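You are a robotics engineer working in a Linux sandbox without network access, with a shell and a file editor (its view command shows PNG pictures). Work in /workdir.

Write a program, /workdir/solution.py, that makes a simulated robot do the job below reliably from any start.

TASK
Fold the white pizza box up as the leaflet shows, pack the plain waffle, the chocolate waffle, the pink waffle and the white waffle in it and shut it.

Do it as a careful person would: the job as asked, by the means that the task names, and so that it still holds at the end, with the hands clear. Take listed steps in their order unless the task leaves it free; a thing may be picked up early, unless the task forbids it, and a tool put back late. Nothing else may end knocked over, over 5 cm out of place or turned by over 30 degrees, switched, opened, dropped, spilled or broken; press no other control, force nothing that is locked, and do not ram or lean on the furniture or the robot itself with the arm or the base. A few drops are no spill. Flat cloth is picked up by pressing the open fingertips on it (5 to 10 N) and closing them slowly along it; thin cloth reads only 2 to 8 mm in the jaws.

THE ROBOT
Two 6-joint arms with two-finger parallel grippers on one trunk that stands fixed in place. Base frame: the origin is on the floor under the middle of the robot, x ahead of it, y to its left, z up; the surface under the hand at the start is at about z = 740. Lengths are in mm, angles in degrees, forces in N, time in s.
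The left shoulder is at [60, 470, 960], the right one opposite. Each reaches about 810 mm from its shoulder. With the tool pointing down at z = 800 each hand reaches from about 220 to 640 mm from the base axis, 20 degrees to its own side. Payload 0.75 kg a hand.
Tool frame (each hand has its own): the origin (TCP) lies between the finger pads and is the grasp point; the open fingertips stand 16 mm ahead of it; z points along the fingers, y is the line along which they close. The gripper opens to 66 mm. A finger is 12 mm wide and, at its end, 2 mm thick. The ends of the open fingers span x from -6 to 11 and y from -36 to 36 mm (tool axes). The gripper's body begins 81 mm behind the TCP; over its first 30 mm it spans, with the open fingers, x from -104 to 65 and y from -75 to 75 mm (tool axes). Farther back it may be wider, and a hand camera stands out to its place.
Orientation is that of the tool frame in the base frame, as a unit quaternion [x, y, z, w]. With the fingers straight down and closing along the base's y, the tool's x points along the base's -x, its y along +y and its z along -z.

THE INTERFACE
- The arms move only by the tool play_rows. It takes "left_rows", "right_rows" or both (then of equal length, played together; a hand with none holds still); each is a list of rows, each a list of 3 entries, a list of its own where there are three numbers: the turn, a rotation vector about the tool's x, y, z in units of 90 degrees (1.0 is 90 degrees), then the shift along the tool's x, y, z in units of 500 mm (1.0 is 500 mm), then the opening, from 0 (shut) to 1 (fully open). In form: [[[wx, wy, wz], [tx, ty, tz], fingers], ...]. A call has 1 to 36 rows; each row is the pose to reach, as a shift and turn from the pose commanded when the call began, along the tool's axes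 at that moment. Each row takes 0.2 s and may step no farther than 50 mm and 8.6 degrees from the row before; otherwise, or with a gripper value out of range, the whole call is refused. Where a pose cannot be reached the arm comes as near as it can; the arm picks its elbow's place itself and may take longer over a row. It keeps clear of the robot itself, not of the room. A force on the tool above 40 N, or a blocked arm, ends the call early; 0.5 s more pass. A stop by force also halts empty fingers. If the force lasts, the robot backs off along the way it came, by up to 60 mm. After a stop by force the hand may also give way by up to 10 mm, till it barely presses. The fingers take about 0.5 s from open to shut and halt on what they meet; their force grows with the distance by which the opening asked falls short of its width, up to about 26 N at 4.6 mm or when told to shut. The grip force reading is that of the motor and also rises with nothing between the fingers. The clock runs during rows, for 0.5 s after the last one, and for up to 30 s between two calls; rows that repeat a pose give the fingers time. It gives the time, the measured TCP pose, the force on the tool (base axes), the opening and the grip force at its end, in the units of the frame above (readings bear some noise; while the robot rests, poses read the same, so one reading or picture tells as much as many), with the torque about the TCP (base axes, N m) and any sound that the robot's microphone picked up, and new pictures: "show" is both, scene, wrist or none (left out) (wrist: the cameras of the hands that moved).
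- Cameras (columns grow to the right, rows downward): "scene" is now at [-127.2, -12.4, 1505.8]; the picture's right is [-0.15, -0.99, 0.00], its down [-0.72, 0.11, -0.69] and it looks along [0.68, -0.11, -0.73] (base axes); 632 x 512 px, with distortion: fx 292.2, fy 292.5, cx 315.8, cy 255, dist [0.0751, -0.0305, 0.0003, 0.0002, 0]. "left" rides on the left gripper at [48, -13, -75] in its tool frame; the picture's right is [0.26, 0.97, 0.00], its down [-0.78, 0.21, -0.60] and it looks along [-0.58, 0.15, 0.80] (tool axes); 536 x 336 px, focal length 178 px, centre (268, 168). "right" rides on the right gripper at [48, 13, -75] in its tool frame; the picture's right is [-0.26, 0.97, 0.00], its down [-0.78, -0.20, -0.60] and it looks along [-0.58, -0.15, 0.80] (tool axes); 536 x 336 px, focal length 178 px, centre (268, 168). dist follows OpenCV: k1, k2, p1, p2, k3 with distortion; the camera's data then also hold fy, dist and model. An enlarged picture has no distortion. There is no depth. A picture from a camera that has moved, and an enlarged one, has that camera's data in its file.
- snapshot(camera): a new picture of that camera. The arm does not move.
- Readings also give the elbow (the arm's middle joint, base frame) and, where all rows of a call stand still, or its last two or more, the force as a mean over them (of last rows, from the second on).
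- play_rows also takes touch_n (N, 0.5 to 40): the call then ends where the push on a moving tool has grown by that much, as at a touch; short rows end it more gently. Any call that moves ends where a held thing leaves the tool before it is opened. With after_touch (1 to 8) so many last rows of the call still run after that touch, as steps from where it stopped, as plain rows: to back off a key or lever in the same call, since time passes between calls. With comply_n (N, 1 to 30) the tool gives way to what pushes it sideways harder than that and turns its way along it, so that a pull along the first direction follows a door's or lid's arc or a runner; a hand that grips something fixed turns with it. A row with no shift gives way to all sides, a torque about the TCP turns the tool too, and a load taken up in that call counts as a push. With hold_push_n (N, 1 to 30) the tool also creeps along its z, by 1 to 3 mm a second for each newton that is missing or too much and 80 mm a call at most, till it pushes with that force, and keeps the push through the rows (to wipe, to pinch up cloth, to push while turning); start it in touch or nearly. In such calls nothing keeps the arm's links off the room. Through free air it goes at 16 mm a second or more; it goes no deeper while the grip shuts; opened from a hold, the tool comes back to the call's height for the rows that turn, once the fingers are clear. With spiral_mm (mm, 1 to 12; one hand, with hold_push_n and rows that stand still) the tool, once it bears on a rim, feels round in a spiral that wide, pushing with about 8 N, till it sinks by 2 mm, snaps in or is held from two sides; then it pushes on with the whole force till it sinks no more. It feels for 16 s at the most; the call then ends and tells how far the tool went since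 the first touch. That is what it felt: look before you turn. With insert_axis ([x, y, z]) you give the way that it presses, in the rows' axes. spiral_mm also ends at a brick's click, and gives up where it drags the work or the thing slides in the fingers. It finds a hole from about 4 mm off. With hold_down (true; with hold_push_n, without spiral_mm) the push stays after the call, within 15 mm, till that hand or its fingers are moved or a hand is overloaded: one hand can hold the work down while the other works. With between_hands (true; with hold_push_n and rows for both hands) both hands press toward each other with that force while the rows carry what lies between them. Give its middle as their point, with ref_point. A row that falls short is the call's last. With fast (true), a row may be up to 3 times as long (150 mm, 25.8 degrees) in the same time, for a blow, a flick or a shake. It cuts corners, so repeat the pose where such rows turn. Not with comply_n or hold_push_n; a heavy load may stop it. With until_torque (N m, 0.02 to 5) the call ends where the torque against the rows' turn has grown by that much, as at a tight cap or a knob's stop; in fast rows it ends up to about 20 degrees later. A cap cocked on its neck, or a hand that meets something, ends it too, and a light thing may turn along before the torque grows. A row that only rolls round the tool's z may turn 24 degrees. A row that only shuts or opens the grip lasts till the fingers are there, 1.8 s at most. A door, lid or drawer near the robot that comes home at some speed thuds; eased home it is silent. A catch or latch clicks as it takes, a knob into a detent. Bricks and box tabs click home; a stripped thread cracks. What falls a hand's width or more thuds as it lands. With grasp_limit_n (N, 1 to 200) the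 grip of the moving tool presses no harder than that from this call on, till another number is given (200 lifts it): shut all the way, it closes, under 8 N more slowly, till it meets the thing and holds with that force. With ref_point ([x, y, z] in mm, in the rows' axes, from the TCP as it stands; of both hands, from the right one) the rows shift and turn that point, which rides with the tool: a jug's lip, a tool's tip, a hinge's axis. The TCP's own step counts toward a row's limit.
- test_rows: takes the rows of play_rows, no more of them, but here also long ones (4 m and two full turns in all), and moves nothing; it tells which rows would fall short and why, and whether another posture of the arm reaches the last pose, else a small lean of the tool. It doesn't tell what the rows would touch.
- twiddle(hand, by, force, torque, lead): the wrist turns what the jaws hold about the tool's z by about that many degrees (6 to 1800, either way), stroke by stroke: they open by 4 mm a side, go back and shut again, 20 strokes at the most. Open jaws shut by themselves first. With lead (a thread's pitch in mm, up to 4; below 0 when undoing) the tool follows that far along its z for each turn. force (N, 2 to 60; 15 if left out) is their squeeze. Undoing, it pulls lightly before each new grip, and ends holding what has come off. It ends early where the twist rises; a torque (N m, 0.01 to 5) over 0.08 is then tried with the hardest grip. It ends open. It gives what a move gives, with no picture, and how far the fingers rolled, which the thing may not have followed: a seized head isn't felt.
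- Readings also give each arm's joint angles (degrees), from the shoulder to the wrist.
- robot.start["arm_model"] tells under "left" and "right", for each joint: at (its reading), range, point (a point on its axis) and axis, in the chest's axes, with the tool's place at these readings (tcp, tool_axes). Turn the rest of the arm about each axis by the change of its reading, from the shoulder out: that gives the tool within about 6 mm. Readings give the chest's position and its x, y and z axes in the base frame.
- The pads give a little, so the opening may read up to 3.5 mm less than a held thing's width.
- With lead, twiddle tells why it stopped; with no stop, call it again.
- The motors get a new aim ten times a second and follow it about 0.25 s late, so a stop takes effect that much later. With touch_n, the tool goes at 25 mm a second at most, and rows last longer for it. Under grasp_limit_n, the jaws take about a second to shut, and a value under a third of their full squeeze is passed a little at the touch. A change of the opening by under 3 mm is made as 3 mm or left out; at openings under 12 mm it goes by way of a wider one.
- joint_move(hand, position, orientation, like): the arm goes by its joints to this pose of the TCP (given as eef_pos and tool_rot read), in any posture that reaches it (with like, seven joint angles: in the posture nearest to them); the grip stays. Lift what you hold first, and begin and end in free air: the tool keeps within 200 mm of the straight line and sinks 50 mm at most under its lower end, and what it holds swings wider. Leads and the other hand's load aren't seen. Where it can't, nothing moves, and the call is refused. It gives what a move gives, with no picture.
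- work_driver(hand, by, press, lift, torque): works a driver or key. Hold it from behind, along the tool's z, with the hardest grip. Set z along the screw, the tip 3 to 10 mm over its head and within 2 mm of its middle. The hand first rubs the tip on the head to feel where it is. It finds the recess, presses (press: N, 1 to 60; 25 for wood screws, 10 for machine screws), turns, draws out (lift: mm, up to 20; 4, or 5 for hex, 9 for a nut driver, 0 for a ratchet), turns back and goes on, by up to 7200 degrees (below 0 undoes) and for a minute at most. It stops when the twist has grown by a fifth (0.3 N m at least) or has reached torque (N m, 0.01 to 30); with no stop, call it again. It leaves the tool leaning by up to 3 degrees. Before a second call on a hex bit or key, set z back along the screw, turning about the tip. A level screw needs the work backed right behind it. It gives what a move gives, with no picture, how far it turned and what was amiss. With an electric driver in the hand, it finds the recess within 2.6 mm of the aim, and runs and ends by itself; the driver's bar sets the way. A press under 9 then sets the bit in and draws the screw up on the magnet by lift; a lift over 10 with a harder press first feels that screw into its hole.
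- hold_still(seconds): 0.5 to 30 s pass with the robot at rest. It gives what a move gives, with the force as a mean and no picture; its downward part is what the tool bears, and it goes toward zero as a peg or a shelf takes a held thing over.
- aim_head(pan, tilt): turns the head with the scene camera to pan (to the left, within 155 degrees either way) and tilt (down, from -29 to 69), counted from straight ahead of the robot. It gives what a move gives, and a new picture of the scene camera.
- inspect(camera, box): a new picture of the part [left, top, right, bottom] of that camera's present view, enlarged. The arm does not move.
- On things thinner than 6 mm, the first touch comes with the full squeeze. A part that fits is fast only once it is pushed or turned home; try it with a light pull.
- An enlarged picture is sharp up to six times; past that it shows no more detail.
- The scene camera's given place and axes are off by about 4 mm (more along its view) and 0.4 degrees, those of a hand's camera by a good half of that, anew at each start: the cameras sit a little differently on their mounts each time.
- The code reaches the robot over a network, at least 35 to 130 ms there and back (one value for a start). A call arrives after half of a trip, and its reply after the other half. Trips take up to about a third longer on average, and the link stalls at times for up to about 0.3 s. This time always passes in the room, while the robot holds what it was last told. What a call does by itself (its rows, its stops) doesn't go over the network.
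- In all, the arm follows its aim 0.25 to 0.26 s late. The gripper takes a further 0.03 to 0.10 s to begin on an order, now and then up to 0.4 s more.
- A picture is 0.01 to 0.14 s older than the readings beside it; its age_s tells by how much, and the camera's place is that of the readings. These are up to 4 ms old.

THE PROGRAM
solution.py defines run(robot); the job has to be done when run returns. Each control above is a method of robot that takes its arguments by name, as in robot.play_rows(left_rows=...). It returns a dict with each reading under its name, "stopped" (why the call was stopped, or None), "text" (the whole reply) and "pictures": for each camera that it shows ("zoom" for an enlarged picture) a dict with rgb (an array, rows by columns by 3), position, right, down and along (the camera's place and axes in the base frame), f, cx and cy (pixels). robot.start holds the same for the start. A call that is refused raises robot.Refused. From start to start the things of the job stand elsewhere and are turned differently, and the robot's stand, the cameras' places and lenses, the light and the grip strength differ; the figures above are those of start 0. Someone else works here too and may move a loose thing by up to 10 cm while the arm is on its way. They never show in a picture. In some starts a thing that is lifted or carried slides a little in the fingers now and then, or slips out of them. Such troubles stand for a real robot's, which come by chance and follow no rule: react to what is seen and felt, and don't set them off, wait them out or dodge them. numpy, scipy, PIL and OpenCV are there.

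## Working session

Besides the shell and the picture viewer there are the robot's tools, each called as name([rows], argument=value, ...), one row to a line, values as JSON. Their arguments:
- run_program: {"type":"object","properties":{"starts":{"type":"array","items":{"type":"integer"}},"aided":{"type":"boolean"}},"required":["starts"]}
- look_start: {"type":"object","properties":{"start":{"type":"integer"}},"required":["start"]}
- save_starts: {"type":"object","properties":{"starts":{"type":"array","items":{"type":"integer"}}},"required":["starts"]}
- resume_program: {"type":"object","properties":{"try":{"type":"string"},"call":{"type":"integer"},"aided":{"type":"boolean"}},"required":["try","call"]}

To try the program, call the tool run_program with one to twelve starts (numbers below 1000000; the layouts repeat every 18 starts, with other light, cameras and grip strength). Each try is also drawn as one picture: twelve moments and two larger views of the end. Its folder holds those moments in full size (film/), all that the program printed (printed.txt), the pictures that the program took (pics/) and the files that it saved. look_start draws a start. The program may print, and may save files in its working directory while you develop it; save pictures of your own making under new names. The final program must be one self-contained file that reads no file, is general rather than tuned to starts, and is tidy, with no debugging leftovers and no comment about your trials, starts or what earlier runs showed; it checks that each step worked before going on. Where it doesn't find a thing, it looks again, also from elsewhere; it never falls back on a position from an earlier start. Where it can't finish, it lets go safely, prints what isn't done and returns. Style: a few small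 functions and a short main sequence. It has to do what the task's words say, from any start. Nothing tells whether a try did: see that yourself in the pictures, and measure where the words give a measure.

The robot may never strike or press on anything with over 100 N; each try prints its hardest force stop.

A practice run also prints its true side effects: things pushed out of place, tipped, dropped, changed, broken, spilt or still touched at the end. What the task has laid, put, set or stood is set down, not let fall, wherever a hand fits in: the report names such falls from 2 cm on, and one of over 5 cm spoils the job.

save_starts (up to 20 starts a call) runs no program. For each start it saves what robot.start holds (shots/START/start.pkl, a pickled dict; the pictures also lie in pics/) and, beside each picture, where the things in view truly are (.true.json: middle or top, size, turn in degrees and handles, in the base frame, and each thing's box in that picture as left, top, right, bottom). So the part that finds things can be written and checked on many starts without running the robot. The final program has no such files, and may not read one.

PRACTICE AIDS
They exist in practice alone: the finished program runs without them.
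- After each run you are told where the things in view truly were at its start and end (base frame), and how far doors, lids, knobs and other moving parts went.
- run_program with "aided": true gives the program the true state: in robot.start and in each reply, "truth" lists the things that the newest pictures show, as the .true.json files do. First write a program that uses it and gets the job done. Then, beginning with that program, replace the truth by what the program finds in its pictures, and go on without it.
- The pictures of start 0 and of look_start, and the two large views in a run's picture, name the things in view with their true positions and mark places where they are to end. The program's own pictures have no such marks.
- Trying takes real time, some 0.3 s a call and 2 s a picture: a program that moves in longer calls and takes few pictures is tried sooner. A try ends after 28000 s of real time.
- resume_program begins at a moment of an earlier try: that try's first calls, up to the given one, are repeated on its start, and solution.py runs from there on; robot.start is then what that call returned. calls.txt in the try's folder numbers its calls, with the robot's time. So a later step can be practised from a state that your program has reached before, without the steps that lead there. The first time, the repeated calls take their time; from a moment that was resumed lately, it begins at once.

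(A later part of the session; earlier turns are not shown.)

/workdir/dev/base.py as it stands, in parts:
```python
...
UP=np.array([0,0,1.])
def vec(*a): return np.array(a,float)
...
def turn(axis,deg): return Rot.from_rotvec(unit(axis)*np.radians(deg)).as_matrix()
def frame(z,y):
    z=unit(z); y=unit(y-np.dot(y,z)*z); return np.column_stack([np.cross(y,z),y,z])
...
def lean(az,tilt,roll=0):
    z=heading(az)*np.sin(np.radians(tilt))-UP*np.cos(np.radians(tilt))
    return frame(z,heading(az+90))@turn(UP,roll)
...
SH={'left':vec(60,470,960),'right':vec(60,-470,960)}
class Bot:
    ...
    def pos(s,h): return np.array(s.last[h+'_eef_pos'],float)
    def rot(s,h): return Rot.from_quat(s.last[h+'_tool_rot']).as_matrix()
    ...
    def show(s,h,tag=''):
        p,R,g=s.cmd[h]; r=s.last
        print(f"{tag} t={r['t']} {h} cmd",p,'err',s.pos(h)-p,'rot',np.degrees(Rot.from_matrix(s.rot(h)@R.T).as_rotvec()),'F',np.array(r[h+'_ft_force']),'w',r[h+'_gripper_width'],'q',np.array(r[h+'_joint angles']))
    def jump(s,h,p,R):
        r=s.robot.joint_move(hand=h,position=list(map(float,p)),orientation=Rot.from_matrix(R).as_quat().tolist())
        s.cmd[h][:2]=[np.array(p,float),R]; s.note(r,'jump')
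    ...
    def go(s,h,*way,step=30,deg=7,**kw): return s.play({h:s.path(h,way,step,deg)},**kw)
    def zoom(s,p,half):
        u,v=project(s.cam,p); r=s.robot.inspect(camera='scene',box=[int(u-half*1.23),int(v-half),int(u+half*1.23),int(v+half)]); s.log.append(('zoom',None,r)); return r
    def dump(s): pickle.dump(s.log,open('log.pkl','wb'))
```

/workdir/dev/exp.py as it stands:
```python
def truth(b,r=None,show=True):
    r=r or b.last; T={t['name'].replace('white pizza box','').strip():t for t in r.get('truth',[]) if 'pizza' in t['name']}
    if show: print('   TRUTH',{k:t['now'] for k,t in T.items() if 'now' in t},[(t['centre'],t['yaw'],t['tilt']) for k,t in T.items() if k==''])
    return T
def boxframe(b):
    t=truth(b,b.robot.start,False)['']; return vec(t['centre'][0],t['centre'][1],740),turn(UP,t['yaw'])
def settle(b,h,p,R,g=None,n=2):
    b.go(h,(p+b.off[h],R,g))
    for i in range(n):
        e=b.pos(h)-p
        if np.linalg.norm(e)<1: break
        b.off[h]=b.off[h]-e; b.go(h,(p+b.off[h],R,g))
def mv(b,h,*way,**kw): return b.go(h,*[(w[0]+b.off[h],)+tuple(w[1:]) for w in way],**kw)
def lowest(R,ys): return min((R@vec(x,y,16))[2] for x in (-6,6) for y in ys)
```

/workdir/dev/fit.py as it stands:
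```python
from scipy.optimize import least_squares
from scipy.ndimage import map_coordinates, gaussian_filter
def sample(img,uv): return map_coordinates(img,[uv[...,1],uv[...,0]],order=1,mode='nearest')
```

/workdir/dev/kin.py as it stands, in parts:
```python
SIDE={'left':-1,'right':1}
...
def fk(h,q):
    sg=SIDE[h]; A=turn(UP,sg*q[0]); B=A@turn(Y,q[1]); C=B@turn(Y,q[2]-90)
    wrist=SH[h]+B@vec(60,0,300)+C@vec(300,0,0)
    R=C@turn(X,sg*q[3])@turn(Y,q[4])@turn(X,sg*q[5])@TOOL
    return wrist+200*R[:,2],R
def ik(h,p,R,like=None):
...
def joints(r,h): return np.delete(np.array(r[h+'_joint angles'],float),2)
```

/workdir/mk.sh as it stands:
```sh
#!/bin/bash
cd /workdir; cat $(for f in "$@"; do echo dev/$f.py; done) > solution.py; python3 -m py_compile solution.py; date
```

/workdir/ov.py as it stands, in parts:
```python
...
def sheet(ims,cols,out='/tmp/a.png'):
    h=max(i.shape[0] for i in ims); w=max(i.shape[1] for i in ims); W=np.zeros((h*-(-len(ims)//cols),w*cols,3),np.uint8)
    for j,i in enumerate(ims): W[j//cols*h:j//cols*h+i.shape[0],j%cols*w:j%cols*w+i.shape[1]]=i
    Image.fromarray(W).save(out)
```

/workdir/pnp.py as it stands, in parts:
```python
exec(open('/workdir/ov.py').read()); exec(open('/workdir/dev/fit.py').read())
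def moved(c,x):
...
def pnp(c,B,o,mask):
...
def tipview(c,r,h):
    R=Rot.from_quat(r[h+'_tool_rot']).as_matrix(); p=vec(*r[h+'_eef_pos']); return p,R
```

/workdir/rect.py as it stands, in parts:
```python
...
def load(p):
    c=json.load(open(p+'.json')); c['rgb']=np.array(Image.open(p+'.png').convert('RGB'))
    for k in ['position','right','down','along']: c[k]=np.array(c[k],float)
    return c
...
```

View /tmp/a.png

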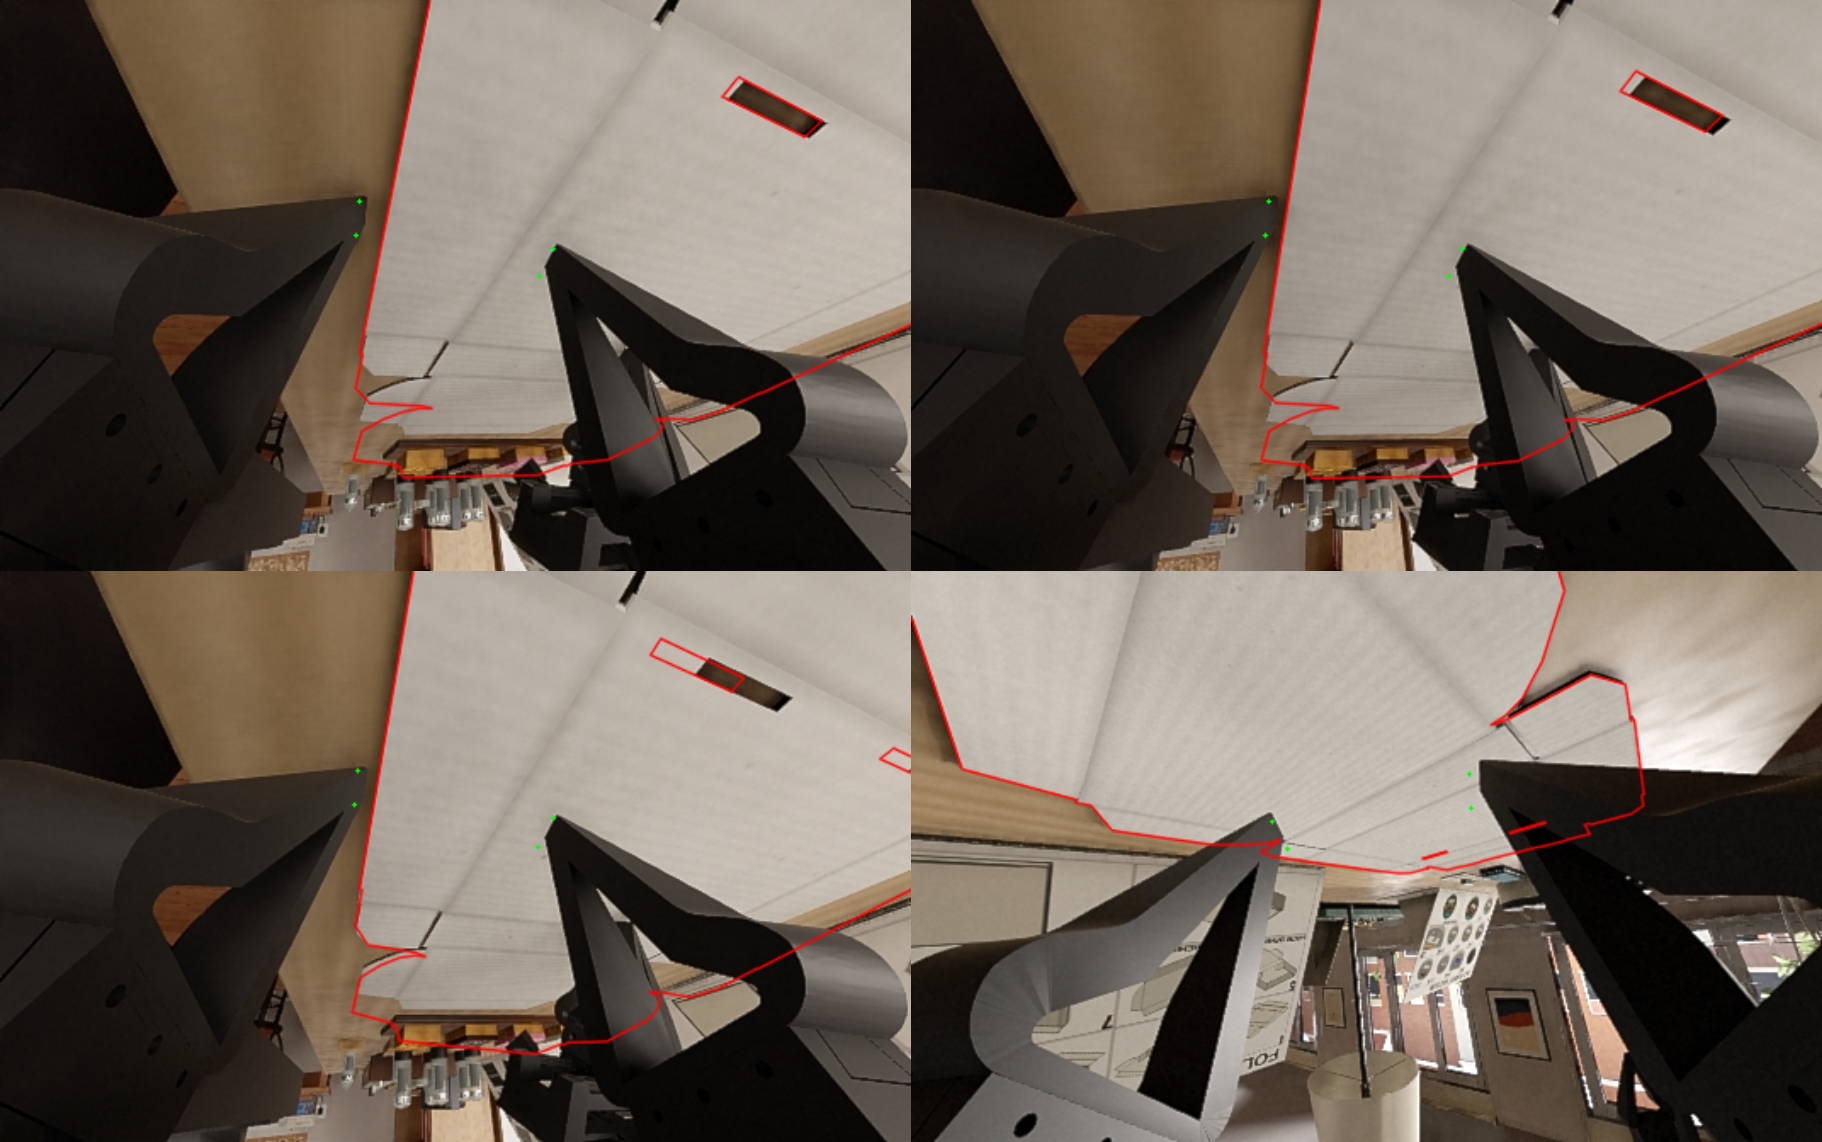

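```bash
cd /workdir
cat > dev/e2.py <<'E'
def run(robot):
    b=Bot(robot); b.off={h:vec(0,0,8) for h in SH}; o,B=boxframe(b); W=lambda *p:o+B@vec(*p)
    b.jump('left',vec(300,200,900),frame(vec(0.14,-0.27,-1),X))
    Rr=lean(58,28); p=W(-20,62,3)-Rr@vec(0,0,16)
    b.jump('right',p+vec(0,-30,120),Rr)
    settle(b,'right',p+vec(0,0,15),Rr,0); b.show('right')
    mv(b,'right',(p+vec(0,0,-7),Rr,0),step=5); b.show('right')
    o=o+vec(2,3,0)
    h='left'; R=frame(B@vec(-0.2,0.2,-1),-B[:,0]); tip=vec(0,-33,16)
    T=lambda x,z:W(x,-20,z)-R@vec(0,-33,16)+UP*((R@tip)[2]-lowest(R,[-33,-35]))-vec(-3.5,-6.3,5)
    settle(b,h,T(165,12),R,1); b.show(h)
    for z in (3,0,-2,-4):
        mv(b,h,(T(165,z),R),step=4); print(B.T@(b.pos(h)-T(0,0))); b.show(h)
    def tr(): print('      ',{k:v['now'] for k,v in truth(b,None,False).items() if abs(v.get('now',0))>.5},truth(b,None,False).get('',{}).get('centre'))
    for x,z in [(156,-2),(151,-2),(149,8),(149,14),(148,22),(144,32),(136,40),(126,40),(116,35)]:
        mv(b,h,(T(x,z),R),step=4,show='wrist'); print(x,z,B.T@(b.pos(h)-T(0,0)),b.last['left_ft_force']); tr()
    b.zoom(W(130,0,20),50)
    mv(b,h,(T(170,35),R),step=10,show='wrist'); tr(); b.zoom(W(130,0,20),50)
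    b.dump()
E
./mk.sh base kin exp e2
```

```text
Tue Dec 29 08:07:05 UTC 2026
```

run_program(starts=[16], aided=true)

```text
start 16: the program ran to its end; ended at 29 s after 24 calls; force stops 1, the hardest at 40 N; side effects: waffle box is still touched; picture: runs/006_start16/film.png
truly, at the start (base frame, mm): white pizza box middle [408.0, 100.0, 741.0], turned 178.0 degrees; plain waffle middle [346.0, -306.0, 760.0], turned -92.0 degrees; white pizza box inside top [408.0, 98.0, 743.0], turned 178.0 degrees; chocolate waffle middle [430.0, -314.0, 760.0], turned -99.0 degrees; pink waffle middle [513.0, -322.0, 760.0], turned -93.0 degrees; white waffle middle [597.0, -330.0, 760.0], turned -97.0 degrees; power valve middle [350.0, -453.0, 792.0], turned -90.0 degrees; power valve middle [415.0, -453.0, 792.0], turned -90.0 degrees; power valve middle [480.0, -453.0, 792.0], turned -90.0 degrees; waffle board middle [472.0, -318.0, 745.0], turned -95.0 degrees; rectifier valve middle [415.0, -518.0, 792.0], turned -90.0 degrees; small valve middle [260.0, -445.0, 778.0], turned -90.0 degrees; white pizza box back wall middle [404.0, -4.0, 741.0], turned to -0.0 degrees (shut 90.0, open 0.0); white pizza box right back ear middle [273.0, 2.0, 741.0], turned to 0.0 degrees (shut 90.0, open 0.0); white pizza box right side middle [277.0, 105.0, 741.0], turned to 0.0 degrees (shut 90.0, open 0.0); small valve middle [350.0, -518.0, 778.0], turned -90.0 degrees
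truly, at the end (base frame, mm): white pizza box middle [412.0, 105.0, 741.0], turned 178.0 degrees; plain waffle middle [346.0, -306.0, 760.0], turned -92.0 degrees; white pizza box inside top [412.0, 103.0, 743.0], turned 178.0 degrees; chocolate waffle middle [430.0, -314.0, 760.0], turned -99.0 degrees; pink waffle middle [513.0, -322.0, 760.0], turned -93.0 degrees; white waffle middle [597.0, -330.0, 760.0], turned -97.0 degrees; white pizza box back wall middle [408.0, 1.0, 741.0], turned to -0.0 degrees (shut 90.0, open 0.0); white pizza box right side middle [280.0, 110.0, 742.0], turned to 0.0 degrees (shut 90.0, open 0.0); white pizza box right front ear middle [285.0, 215.0, 742.0], turned to 0.0 degrees (shut 90.0, open 0.0); white pizza box left back ear middle [539.0, -4.0, 742.0], turned to 0.0 degrees (shut 90.0, open 0.0); white pizza box right back ear middle [276.0, 7.0, 742.0], turned to 0.0 degrees (shut 90.0, open 0.0); white pizza box left side middle [543.0, 100.0, 742.0], turned to 0.0 degrees (shut 90.0, open 0.0); white pizza box lid middle [404.0, -98.0, 741.0], turned to -0.0 degrees (shut 90.0, open 0.0); white pizza box front wall middle [416.0, 209.0, 741.0], turned to -0.0 degrees (shut 90.0, open 0.0); white pizza box left lid wing middle [525.0, -106.0, 742.0], turned to 0.0 degrees (shut 90.0, open 0.0); white pizza box right lid wing middle [282.0, -96.0, 742.0], turned to 0.0 degrees (shut 90.0, open 0.0)
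truly, parts that move: white pizza box back wall turns from 90 (shut) to 0 (open) degrees: -0 at the start, -0 to -0 on the way, -0 at the end; white pizza box right back ear turns from 90 (shut) to 0 (open) degrees: 0 at the start, 0 to 0 on the way, 0 at the end; white pizza box right side turns from 90 (shut) to 0 (open) degrees: 0 at the start, 0 to 0 on the way, 0 at the end; white pizza box right front ear turns from 90 (shut) to 0 (open) degrees: -0 at the start, -0 to -0 on the way, 0 at the end; white pizza box front wall turns from 90 (shut) to 0 (open) degrees: -0 at the start, -0 to -0 on the way, -0 at the end; white pizza box wall top turns from 90 (shut) to 0 (open) degrees: -0 at the start, -0 to -0 on the way, -0 at the end; white pizza box inner wall turns from 90 (shut) to 0 (open) degrees: -0 at the start, -0 to -0 on the way, -0 at the end; white pizza box lid turns from 90 (shut) to 0 (open) degrees: 0 at the start, 0 to 0 on the way, -0 at the end
 t=7.0 right cmd [425.3  35.9 781.6] err [-2.3 -3.4 -9.5] rot [-0.6  0.5  0. ] F [-0.3  0.4  1.7] w 0.0 q [53.5 51.   0.  69.6  4.  32.5 -7.4]
 t=8.7 right cmd [425.3  35.9 759.6] err [-0.5 -1.7  2.3] rot [-0.3  0.   0. ] F [-5.5 -7.1 12.3] w 0.0 q [53.5 52.4  0.  69.2  3.9 30.8 -7.4]
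 t=11.4 left cmd [281.9 132.7 774.5] err [-3.1  5.8 -4.6] rot [1.1 0.6 0.2] F [-1.9  3.7  2.2] w 66.0 q [ 58.1  24.1   0.  121.2  -9.   20.6 -24.6]
[164.9  -0.1   3.1]
 t=12.7 left cmd [281.9 132.7 765.5] err [-3.1  5.7 -4.2] rot [1.1 0.6 0.2] F [-2.5  4.9  3.4] w 66.0 q [ 58.2  25.5   0.  121.1  -9.6  19.3 -23.9]
[164.8   0.2   3.1]
 t=13.5 left cmd [281.9 132.7 762.5] err [-3.   5.4 -1.2] rot [ 1.1  0.4 -0.1] F [-6.9  8.9 15.8] w 66.0 q [ 58.2  25.6   0.  121.1  -9.8  19.2 -24. ]
[164.8   0.4   3.1]
 t=14.4 left cmd [281.9 132.7 760.5] err [-3.   5.2  0.8] rot [ 1.2  0.3 -0.3] F [-7.6 12.4 23.2] w 66.0 q [ 58.2  25.6   0.  121.1 -10.   19.2 -24.1]
[164.5   0.5   3. ]
 t=15.2 left cmd [281.9 132.7 758.5] err [-2.7  5.1  2.7] rot [ 1.1  0.1 -0.7] F [-7.  13.  29.9] w 66.0 q [ 58.3  25.6   0.  121.1 -10.3  19.1 -24.1]
156 -2 [165.    1.4   2.9] [-13.3, 17.6, 25.3]
       {} [411.0, 104.0, 741.0]
  STOP stopped in row 2 (left hand): the force on the tool passed its limit at 40 N (the readings are from after the stop); the commanded pose is now the measured one
151 -2 [165.3   1.8   2.9] [-1.4, 2.2, 8.1]
       {} [412.0, 105.0, 741.0]
149 8 [166.1  -0.    6. ] [0.1, -0.5, -5.1]
       {} [412.0, 105.0, 741.0]
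149 14 [166.1  -0.3  11. ] [0.9, -1.4, -3.5]
       {} [412.0, 105.0, 741.0]
148 22 [166.   -1.   18.6] [-0.8, 0.6, -4.6]
       {} [412.0, 105.0, 741.0]
144 32 [161.9  -0.2  28.4] [-1.0, 0.8, -3.6]
       {} [412.0, 105.0, 741.0]
136 40 [153.4   0.6  35.9] [-0.9, 0.5, -4.9]
       {} [412.0, 105.0, 741.0]
126 40 [142.9   2.4  41.1] [-2.1, 2.9, -0.7]
       {} [412.0, 105.0, 741.0]
116 35 [132.5   3.2  39.9] [-3.7, 3.6, 1.9]
       {} [412.0, 105.0, 741.0]
       {} [412.0, 105.0, 741.0]
```

```bash
cd /workdir; cat > dev/e3.py <<'E'
def run(robot):
    b=Bot(robot); o,B=boxframe(b); rng=np.random.default_rng(1)
    park={'left':(vec(300,400,1000),lean(-15,10)),'right':(vec(300,-400,1000),lean(15,10))}
    for h in SH: b.jump(h,*park[h])
    b.zoom(o+B@vec(0,66,0),62)
    for h in SH:
        sg=SIDE[h]; n=0
        while n<12:
            p=vec(rng.uniform(290,470),rng.uniform(-60,200) if h=='left' else rng.uniform(-120,90),rng.uniform(830,930))
            az=np.degrees(np.arctan2(*(p-SH[h])[1::-1]))
            R=lean(az+rng.uniform(-40,40),rng.uniform(0,40),rng.uniform(-100,100)); q=ik(h,p,R)
            if q is None or q[4]<12 or abs(q[3])>70 or q[2]<45: continue
            look=R@vec(-0.45,0,0.89); hit=p+look*(p[2]-740)/-look[2] if look[2]<-.4 else None
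            if hit is None or np.abs((B.T@(hit-o))-vec(0,66,0))[:2].dot([1.7,1])>200: continue
            n+=1; b.jump(h,p,R); b.go(h,(p,R),show='wrist')
        for q0 in ([45,15,105,10,40,20],[52,35,65,-15,50,-30]):
            q=vec(*q0); b.jump(h,*fk(h,q))
            for k in range(36):
                q=q+rng.normal(size=6)*(0.35 if k%6 else 2.0)+(vec(*q0)-q)*.1
                b.go(h,fk(h,q),step=10 if k%12 else 40)
        b.jump(h,*park[h])
    b.dump()
E
./mk.sh base kin exp e3
```

```text
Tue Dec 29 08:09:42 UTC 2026
```

run_program(starts=[16,4,3], aided=true)

```text
start 16: the program ran to its end; ended at 230 s after 201 calls; force stops 0; side effects: none; picture: runs/007_start16/film.png
truly, at the start (base frame, mm): white pizza box middle [408.0, 100.0, 741.0], turned 178.0 degrees; plain waffle middle [346.0, -306.0, 760.0], turned -92.0 degrees; white pizza box inside top [408.0, 98.0, 743.0], turned 178.0 degrees; chocolate waffle middle [430.0, -314.0, 760.0], turned -99.0 degrees; pink waffle middle [513.0, -322.0, 760.0], turned -93.0 degrees; white waffle middle [597.0, -330.0, 760.0], turned -97.0 degrees; power valve middle [350.0, -453.0, 792.0], turned -90.0 degrees; power valve middle [415.0, -453.0, 792.0], turned -90.0 degrees; power valve middle [480.0, -453.0, 792.0], turned -90.0 degrees; waffle board middle [472.0, -318.0, 745.0], turned -95.0 degrees; rectifier valve middle [415.0, -518.0, 792.0], turned -90.0 degrees; small valve middle [260.0, -445.0, 778.0], turned -90.0 degrees; white pizza box back wall middle [404.0, -4.0, 741.0], turned to -0.0 degrees (shut 90.0, open 0.0); white pizza box right back ear middle [273.0, 2.0, 741.0], turned to 0.0 degrees (shut 90.0, open 0.0); white pizza box right side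 middle [277.0, 105.0, 741.0], turned to 0.0 degrees (shut 90.0, open 0.0); small valve middle [350.0, -518.0, 778.0], turned -90.0 degrees
truly, at the end (base frame, mm): white pizza box middle [408.0, 100.0, 741.0], turned 178.0 degrees; plain waffle middle [346.0, -306.0, 760.0], turned -92.0 degrees; white pizza box inside top [408.0, 98.0, 743.0], turned 178.0 degrees; chocolate waffle middle [430.0, -314.0, 760.0], turned -99.0 degrees; pink waffle middle [513.0, -322.0, 760.0], turned -93.0 degrees; white waffle middle [597.0, -330.0, 760.0], turned -97.0 degrees; power valve middle [350.0, -453.0, 792.0], turned -90.0 degrees; small valve middle [260.0, -445.0, 778.0], turned -90.0 degrees; power valve middle [415.0, -453.0, 792.0], turned -90.0 degrees; wheel unit middle [282.0, 436.0, 769.0], turned -90.0 degrees; small valve middle [260.0, -495.0, 778.0], turned -90.0 degrees; ball castor middle [282.0, 368.0, 753.0], turned -90.0 degrees; small valve middle [350.0, -518.0, 778.0], turned -90.0 degrees; rectifier valve middle [415.0, -518.0, 792.0], turned -90.0 degrees; wheel unit middle [282.0, 506.0, 769.0], turned -90.0 degrees; side brush middle [396.0, 389.0, 747.0], turned -90.0 degrees
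truly, parts that move: white pizza box back wall turns from 90 (shut) to 0 (open) degrees: -0 at the start, -0 to -0 on the way, -0 at the end; white pizza box right back ear turns from 90 (shut) to 0 (open) degrees: 0 at the start, 0 to 0 on the way, 0 at the end; white pizza box right side turns from 90 (shut) to 0 (open) degrees: 0 at the start, 0 to 0 on the way, 0 at the end; white pizza box right front ear turns from 90 (shut) to 0 (open) degrees: -0 at the start, -0 to -0 on the way, -0 at the end; white pizza box front wall turns from 90 (shut) to 0 (open) degrees: -0 at the start, -0 to -0 on the way, -0 at the end; white pizza box wall top turns from 90 (shut) to 0 (open) degrees: -0 at the start, -0 to -0 on the way, -0 at the end; white pizza box inner wall turns from 90 (shut) to 0 (open) degrees: -0 at the start, -0 to -0 on the way, -0 at the end; white pizza box left side turns from 90 (shut) to 0 (open) degrees: 0 at the start, 0 to 0 on the way, 0 at the end

start 4: the program ran to its end; ended at 208 s after 201 calls; force stops 0; side effects: none; picture: runs/007_start4/film.png
truly, at the start (base frame, mm): white pizza box middle [395.0, 137.0, 741.0], turned 174.0 degrees; plain waffle middle [327.0, -293.0, 760.0], turned -86.0 degrees; white pizza box inside top [394.0, 135.0, 743.0], turned 174.0 degrees; chocolate waffle middle [411.0, -292.0, 760.0], turned -93.0 degrees; pink waffle middle [495.0, -290.0, 760.0], turned -87.0 degrees; white waffle middle [579.0, -289.0, 760.0], turned -91.0 degrees; white pizza box back wall middle [384.0, 33.0, 741.0], turned to -0.0 degrees (shut 90.0, open 0.0); white pizza box right back ear middle [254.0, 46.0, 741.0], turned to 0.0 degrees (shut 90.0, open 0.0); white pizza box right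 side middle [264.0, 150.0, 741.0], turned to 0.0 degrees (shut 90.0, open 0.0); power valve middle [400.0, -403.0, 792.0], turned -90.0 degrees; white pizza box lid flap middle [366.0, -160.0, 741.0], turned to 0.0 degrees (shut 90.0, open 0.0); small valve middle [310.0, -395.0, 778.0], turned -90.0 degrees; waffle board middle [453.0, -291.0, 745.0], turned -89.0 degrees; white pizza box lid middle [375.0, -65.0, 741.0], turned to 0.0 degrees (shut 90.0, open 0.0); power valve middle [465.0, -403.0, 792.0], turned -90.0 degrees; white pizza box right lid wing middle [254.0, -57.0, 741.0], turned to 0.0 degrees (shut 90.0, open 0.0)
truly, at the end (base frame, mm): white pizza box middle [395.0, 137.0, 741.0], turned 174.0 degrees; plain waffle middle [327.0, -293.0, 760.0], turned -86.0 degrees; white pizza box inside top [394.0, 135.0, 743.0], turned 174.0 degrees; chocolate waffle middle [411.0, -292.0, 760.0], turned -93.0 degrees; pink waffle middle [495.0, -290.0, 760.0], turned -87.0 degrees; white waffle middle [579.0, -289.0, 760.0], turned -91.0 degrees; small valve middle [310.0, -395.0, 778.0], turned -90.0 degrees; small valve middle [310.0, -445.0, 778.0], turned -90.0 degrees; power valve middle [400.0, -403.0, 792.0], turned -90.0 degrees; small valve middle [310.0, -495.0, 778.0], turned -90.0 degrees; ball castor middle [332.0, 418.0, 753.0], turned -90.0 degrees; wheel unit middle [332.0, 486.0, 769.0], turned -90.0 degrees; small valve middle [400.0, -468.0, 778.0], turned -90.0 degrees; small valve block middle [310.0, -445.0, 748.0], turned -90.0 degrees; power valve middle [465.0, -403.0, 792.0], turned -90.0 degrees; rectifier valve middle [465.0, -468.0, 792.0], turned -90.0 degrees
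truly, parts that move: white pizza box back wall turns from 90 (shut) to 0 (open) degrees: -0 at the start, -0 to -0 on the way, -0 at the end; white pizza box right back ear turns from 90 (shut) to 0 (open) degrees: 0 at the start, 0 to 0 on the way, 0 at the end; white pizza box right side turns from 90 (shut) to 0 (open) degrees: 0 at the start, 0 to 0 on the way, 0 at the end; white pizza box lid flap turns from 90 (shut) to 0 (open) degrees: 0 at the start, 0 to 0 on the way, 0 at the end; white pizza box lid turns from 90 (shut) to 0 (open) degrees: 0 at the start, 0 to 0 on the way, 0 at the end; white pizza box right lid wing turns from 90 (shut) to 0 (open) degrees: 0 at the start, 0 to 0 on the way, 0 at the end; white pizza box right front ear turns from 90 (shut) to 0 (open) degrees: -0 at the start, -0 to -0 on the way, -0 at the end; white pizza box inner wall turns from 90 (shut) to 0 (open) degrees: -0 at the start, -0 to -0 on the way, -0 at the end

start 3: the program ran to its end; ended at 217 s after 201 calls; force stops 0; side effects: none; picture: runs/007_start3/film.png
truly, at the start (base frame, mm): white pizza box middle [423.0, 181.0, 741.0], turned 170.0 degrees; plain waffle middle [600.0, -275.0, 760.0], turned 89.0 degrees; white pizza box inside top [423.0, 179.0, 743.0], turned 170.0 degrees; chocolate waffle middle [516.0, -270.0, 760.0], turned 82.0 degrees; pink waffle middle [432.0, -264.0, 760.0], turned 88.0 degrees; white waffle middle [348.0, -259.0, 760.0], turned 84.0 degrees; power valve middle [400.0, -403.0, 792.0], turned -90.0 degrees; power valve middle [465.0, -403.0, 792.0], turned -90.0 degrees; waffle board middle [474.0, -267.0, 745.0], turned 86.0 degrees; small valve middle [310.0, -395.0, 778.0], turned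 -90.0 degrees; white pizza box right back ear middle [275.0, 102.0, 741.0], turned to 0.0 degrees (shut 90.0, open 0.0); white pizza box right lid wing middle [267.0, -1.0, 741.0], turned to 0.0 degrees (shut 90.0, open 0.0); power valve middle [530.0, -403.0, 792.0], turned -90.0 degrees; white pizza box lid flap middle [370.0, -112.0, 741.0], turned to 0.0 degrees (shut 90.0, open 0.0); white pizza box back wall middle [405.0, 78.0, 741.0], turned to -0.0 degrees (shut 90.0, open 0.0); rectifier valve middle [465.0, -468.0, 792.0], turned -90.0 degrees
truly, at the end (base frame, mm): white pizza box middle [423.0, 181.0, 741.0], turned 170.0 degrees; plain waffle middle [600.0, -275.0, 760.0], turned 89.0 degrees; white pizza box inside top [423.0, 179.0, 743.0], turned 170.0 degrees; chocolate waffle middle [516.0, -270.0, 760.0], turned 82.0 degrees; pink waffle middle [432.0, -264.0, 760.0], turned 88.0 degrees; white waffle middle [348.0, -259.0, 760.0], turned 84.0 degrees; small valve middle [310.0, -395.0, 778.0], turned -90.0 degrees; small valve middle [310.0, -445.0, 778.0], turned -90.0 degrees; power valve middle [400.0, -403.0, 792.0], turned -90.0 degrees; small valve middle [310.0, -495.0, 778.0], turned -90.0 degrees; ball castor middle [332.0, 418.0, 753.0], turned -90.0 degrees; small valve middle [400.0, -468.0, 778.0], turned -90.0 degrees; wheel unit middle [332.0, 486.0, 769.0], turned -90.0 degrees; small valve block middle [310.0, -445.0, 748.0], turned -90.0 degrees; power valve middle [465.0, -403.0, 792.0], turned -90.0 degrees; rectifier valve middle [465.0, -468.0, 792.0], turned -90.0 degrees
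truly, parts that move: white pizza box right back ear turns from 90 (shut) to 0 (open) degrees: 0 at the start, 0 to 0 on the way, 0 at the end; white pizza box right lid wing turns from 90 (shut) to 0 (open) degrees: 0 at the start, 0 to 0 on the way, 0 at the end; white pizza box lid flap turns from 90 (shut) to 0 (open) degrees: 0 at the start, 0 to 0 on the way, 0 at the end; white pizza box back wall turns from 90 (shut) to 0 (open) degrees: -0 at the start, -0 to -0 on the way, -0 at the end; white pizza box right front ear turns from 90 (shut) to 0 (open) degrees: -0 at the start, -0 to -0 on the way, -0 at the end; white pizza box inner wall turns from 90 (shut) to 0 (open) degrees: -0 at the start, -0 to -0 on the way, -0 at the end; white pizza box wall top turns from 90 (shut) to 0 (open) degrees: -0 at the start, -0 to -0 on the way, -0 at the end; white pizza box right side turns from 90 (shut) to 0 (open) degrees: 0 at the start, 0 to 0 on the way, 0 at the end
```

```bash
cd /workdir; ls runs
```

```text
002_start0
003_start0
004_start0
005_start16
006_start16
007_start16
007_start3
007_start4
```

```bash
cd /workdir
python3 - <<'E'
exec(open('/workdir/ov.py').read())
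np.set_printoptions(precision=2)
ims=[]
for s in (16,4,3):
    L=pickle.load(open(f'runs/007_start{s}/log.pkl','rb'))
    for h in SH:
        QC=[];Q=[];tags=[]
        for tag,c,r in L:
            if tag=='zoom': continue
            q=joints(r,h); qc=ik(h,c[h][0],c[h][1],q)
            p=vec(*r[h+'_eef_pos'])
            if QC and np.abs(qc-QC[-1]).max()<1e-6: continue
            QC.append(qc);Q.append(q);tags.append(tag)
        QC=np.array(QC);Q=np.array(Q); D=Q-QC; dC=np.diff(QC,axis=0,prepend=QC[:1]); dQ=np.diff(Q,axis=0,prepend=Q[:1])
        im=np.full((260,1800,3),255,np.uint8)
        for j in range(6):
            cv2.line(im,(j*300,130),(j*300+299,130),(200,200,200)); cv2.line(im,(j*300+150,0),(j*300+150,259),(200,200,200)); cv2.line(im,(j*300,80),(j*300+299,80),(230,230,230))
            for i in range(2,len(Q)-1):
                col=(255,0,0) if i<14 else (0,150,0) if i<51 else (0,0,255)
                cv2.circle(im,(int(j*300+150+np.clip(dQ[i,j],-3.5,3.5)*40),int(130-D[i,j]*50)),2,col,-1)
        cv2.putText(im,f'{s} {h}',(0,15),0,.5,(0,0,0)); ims.append(im)
sheet(ims,1)
E
```

```text
(no output)
```

View /tmp/a.png

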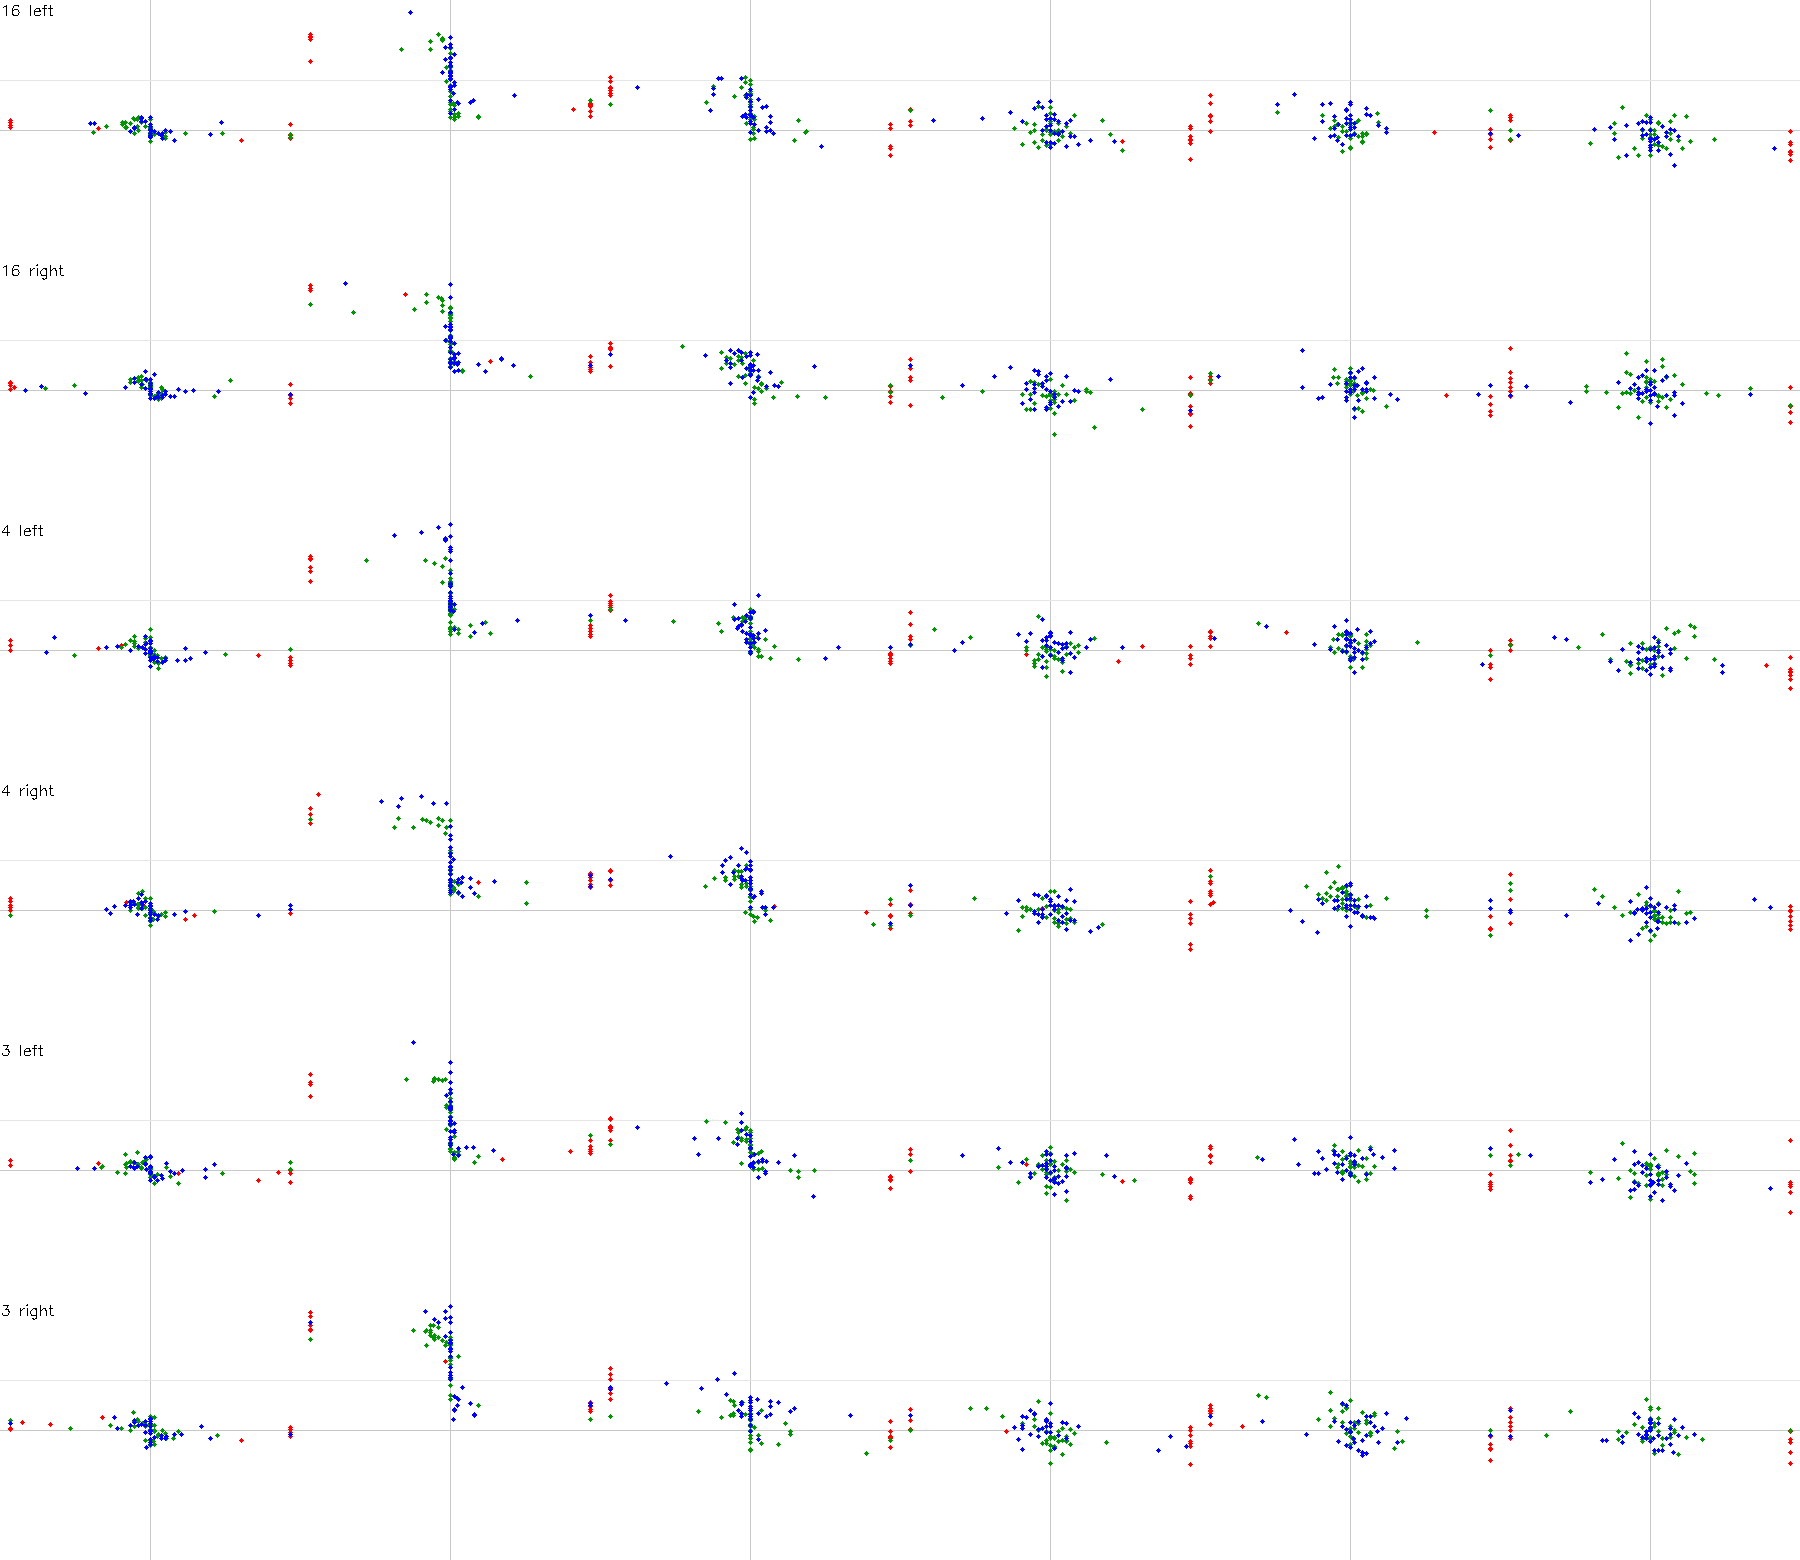

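```bash
cd /workdir; cat > idfit.py <<'E'
exec(open('/workdir/ov.py').read())
from scipy.optimize import least_squares
np.set_printoptions(precision=2)
def loads(q):
    a2=np.radians(q[1]+11.3); a3=np.radians(q[1]+q[2]-90)
    z=turn(Y,q[1]+q[2]-90)@turn(X,q[3])@turn(Y,q[4])@X
    el=306*np.sin(a2); wr=300*np.cos(a3); hd=110*z[0]
    t3=(0.9*wr*.55+0.95*(wr+hd))*9.81e-3; t2=t3+(0.8*.6+1.85)*el*9.81e-3
    return t2,t3,0.95*9.81e-3*hd
D={}
for s in (16,4,3):
    L=pickle.load(open(f'runs/007_start{s}/log.pkl','rb'))
    for h in SH:
        rows=[]
        for tag,c,r in L:
            if tag=='zoom': continue
            p=vec(*r[h+'_eef_pos']); R=Rot.from_quat(r[h+'_tool_rot']).as_matrix(); q=joints(r,h)
            qc=ik(h,c[h][0],c[h][1],q); q=ik(h,p,R,q)
            if rows and np.abs(qc-rows[-1][0]).max()<1e-6: continue
            rows.append((qc,q,p,R,loads(q),c[h][0]))
        D[s,h]=rows
def pred(x,rows):
    out=[]
    for a,b in zip(rows[:-1],rows[1:]):
        t2,t3,t5=b[4]
        mid=vec(0,x[0]*t2+x[1],x[2]*t3+x[3],0,x[4]*t5,0); w=vec(x[5],x[6]+x[7]*t2,x[8]+x[9]*t3,x[10],x[11],x[12])
        out.append(np.clip(a[1],b[0]+mid-w,b[0]+mid+w))
    return np.array(out)
x0=vec(.15,0,.1,0,.1,.15,.3,.05,.2,.05,.1,.1,.1)
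def res(x,keys): return np.concatenate([(pred(x,D[k])-np.array([r[1] for r in D[k][1:]])).ravel() for k in keys])
xa=least_squares(res,x0,args=(list(D),),loss='soft_l1',f_scale=.2).x; print('all',np.round(xa,3).tolist())
for k in D:
    x=least_squares(res,xa,args=([k],),loss='soft_l1',f_scale=.2).x
    e=lambda x:np.array([fk(k[1],q)[0]-r[2] for q,r in zip(pred(x,D[k]),D[k][1:])])
    print(k,x,'\n   jres',res(x,[k]).reshape(-1,6).std(0),'cart',e(x).std(0),'common',e(xa).mean(0),e(xa).std(0),'t2',np.mean([r[4][0] for r in D[k]]))
print(np.corrcoef(res(xa,list(D)).reshape(-1,6).T))
r=res(xa,[(16,'left')]).reshape(-1,6); print(r[14:40].T)
E
python3 idfit.py
```

```text
all [0.125, 0.042, 0.251, -0.572, 0.11, 0.122, 0.261, 0.066, 0.729, -0.082, 0.17, 0.194, 0.156]
(16, 'left') [ 0.14 -0.09  0.21 -0.37  0.19  0.11  0.34  0.06  1.04 -0.14  0.18  0.15  0.14] 
   jres [0.08 0.07 0.17 0.2  0.21 0.25] cart [0.56 0.7  0.89] common [ 0.28 -0.02  0.18] [0.61 0.71 0.97] t2 8.302983299230213
(16, 'right') [ 0.1   0.19  0.17 -0.25  0.06  0.12  0.19  0.07  0.44 -0.03  0.16  0.21  0.15] 
   jres [0.09 0.07 0.15 0.25 0.17 0.24] cart [0.7  0.71 0.84] common [ 0.07 -0.07  0.01] [0.74 0.74 0.9 ] t2 8.414414155192922
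(4, 'left') [ 0.12  0.11  0.16 -0.18  0.11  0.15  0.14  0.08  0.98 -0.15  0.18  0.18  0.13] 
   jres [0.09 0.08 0.15 0.21 0.18 0.26] cart [0.67 0.58 0.73] common [ 0.01 -0.08  0.12] [0.68 0.58 0.72] t2 8.276362671322998
(4, 'right') [ 0.13  0.02  0.25 -0.6   0.17  0.11  0.27  0.06  0.42  0.    0.14  0.24  0.14] 
   jres [0.09 0.09 0.15 0.2  0.22 0.22] cart [0.68 0.64 0.91] common [ 0.02  0.07 -0.05] [0.68 0.64 1.03] t2 8.328331893814322
(3, 'left') [ 0.13  0.    0.1   0.05  0.26  0.1   0.26  0.07  1.3  -0.22  0.16  0.13  0.2 ] 
   jres [0.09 0.07 0.15 0.19 0.18 0.26] cart [0.6  0.68 0.8 ] common [ 0.2  -0.05  0.02] [0.62 0.72 0.8 ] t2 8.260656361299738
(3, 'right') [ 0.1   0.27  0.52 -1.73  0.04  0.14  0.06  0.09  0.3   0.01  0.2   0.24  0.18] 
   jres [0.09 0.09 0.17 0.19 0.23 0.22] cart [0.75 0.72 1.07] common [-0.02 -0.   -0.03] [0.74 0.75 1.06] t2 8.537356757123472
[[ 1.   -0.06 -0.01 -0.51  0.05  0.51]
 [-0.06  1.   -0.49  0.07  0.46 -0.02]
 [-0.01 -0.49  1.   -0.15 -0.58  0.05]
 [-0.51  0.07 -0.15  1.    0.07 -0.74]
 [ 0.05  0.46 -0.58  0.07  1.   -0.01]
 [ 0.51 -0.02  0.05 -0.74 -0.01  1.  ]]
[[-0.02  0.08  0.08 -0.06 -0.04 -0.09 -0.    0.2  -0.03 -0.01 -0.09  0.11 -0.04 -0.07 -0.05 -0.03 -0.03 -0.03 -0.03  0.02  0.02 -0.1   0.13 -0.12 -0.07  0.14]
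 [-0.09  0.   -0.01 -0.03  0.05  0.01 -0.15  0.   -0.01  0.08 -0.02  0.1   0.02 -0.04  0.01  0.05  0.04  0.08  0.04  0.07 -0.04 -0.07 -0.01  0.16 -0.03  0.05]
 [ 0.16 -0.05  0.1   0.07 -0.09 -0.08  0.08 -0.01 -0.12 -0.12  0.04  0.1  -0.15 -0.18 -0.18  0.17 -0.03 -0.27  0.14 -0.21 -0.05 -0.04  0.01 -0.15  0.09 -0.08]
 [ 0.03 -0.12  0.04  0.15 -0.25  0.1   0.12 -0.53  0.28  0.19 -0.13 -0.3   0.44 -0.19  0.14 -0.07 -0.1   0.02  0.15 -0.12 -0.02  0.19 -0.2   0.34  0.08  0.48]
 [-0.03  0.04 -0.04 -0.01  0.31  0.21 -0.24 -0.12 -0.12 -0.   -0.1  -0.05  0.19  0.22  0.03 -0.42  0.09  0.04 -0.28  0.31  0.01 -0.07 -0.02  0.08  0.1  -0.02]
 [-0.09  0.06  0.04 -0.56  0.24 -0.3   0.07  0.74 -0.07 -0.41  0.1   0.29 -0.66  0.01  0.1  -0.05 -0.09  0.03  0.    0.26  0.21 -0.22  0.52 -0.26 -0.18 -0.24]]
```

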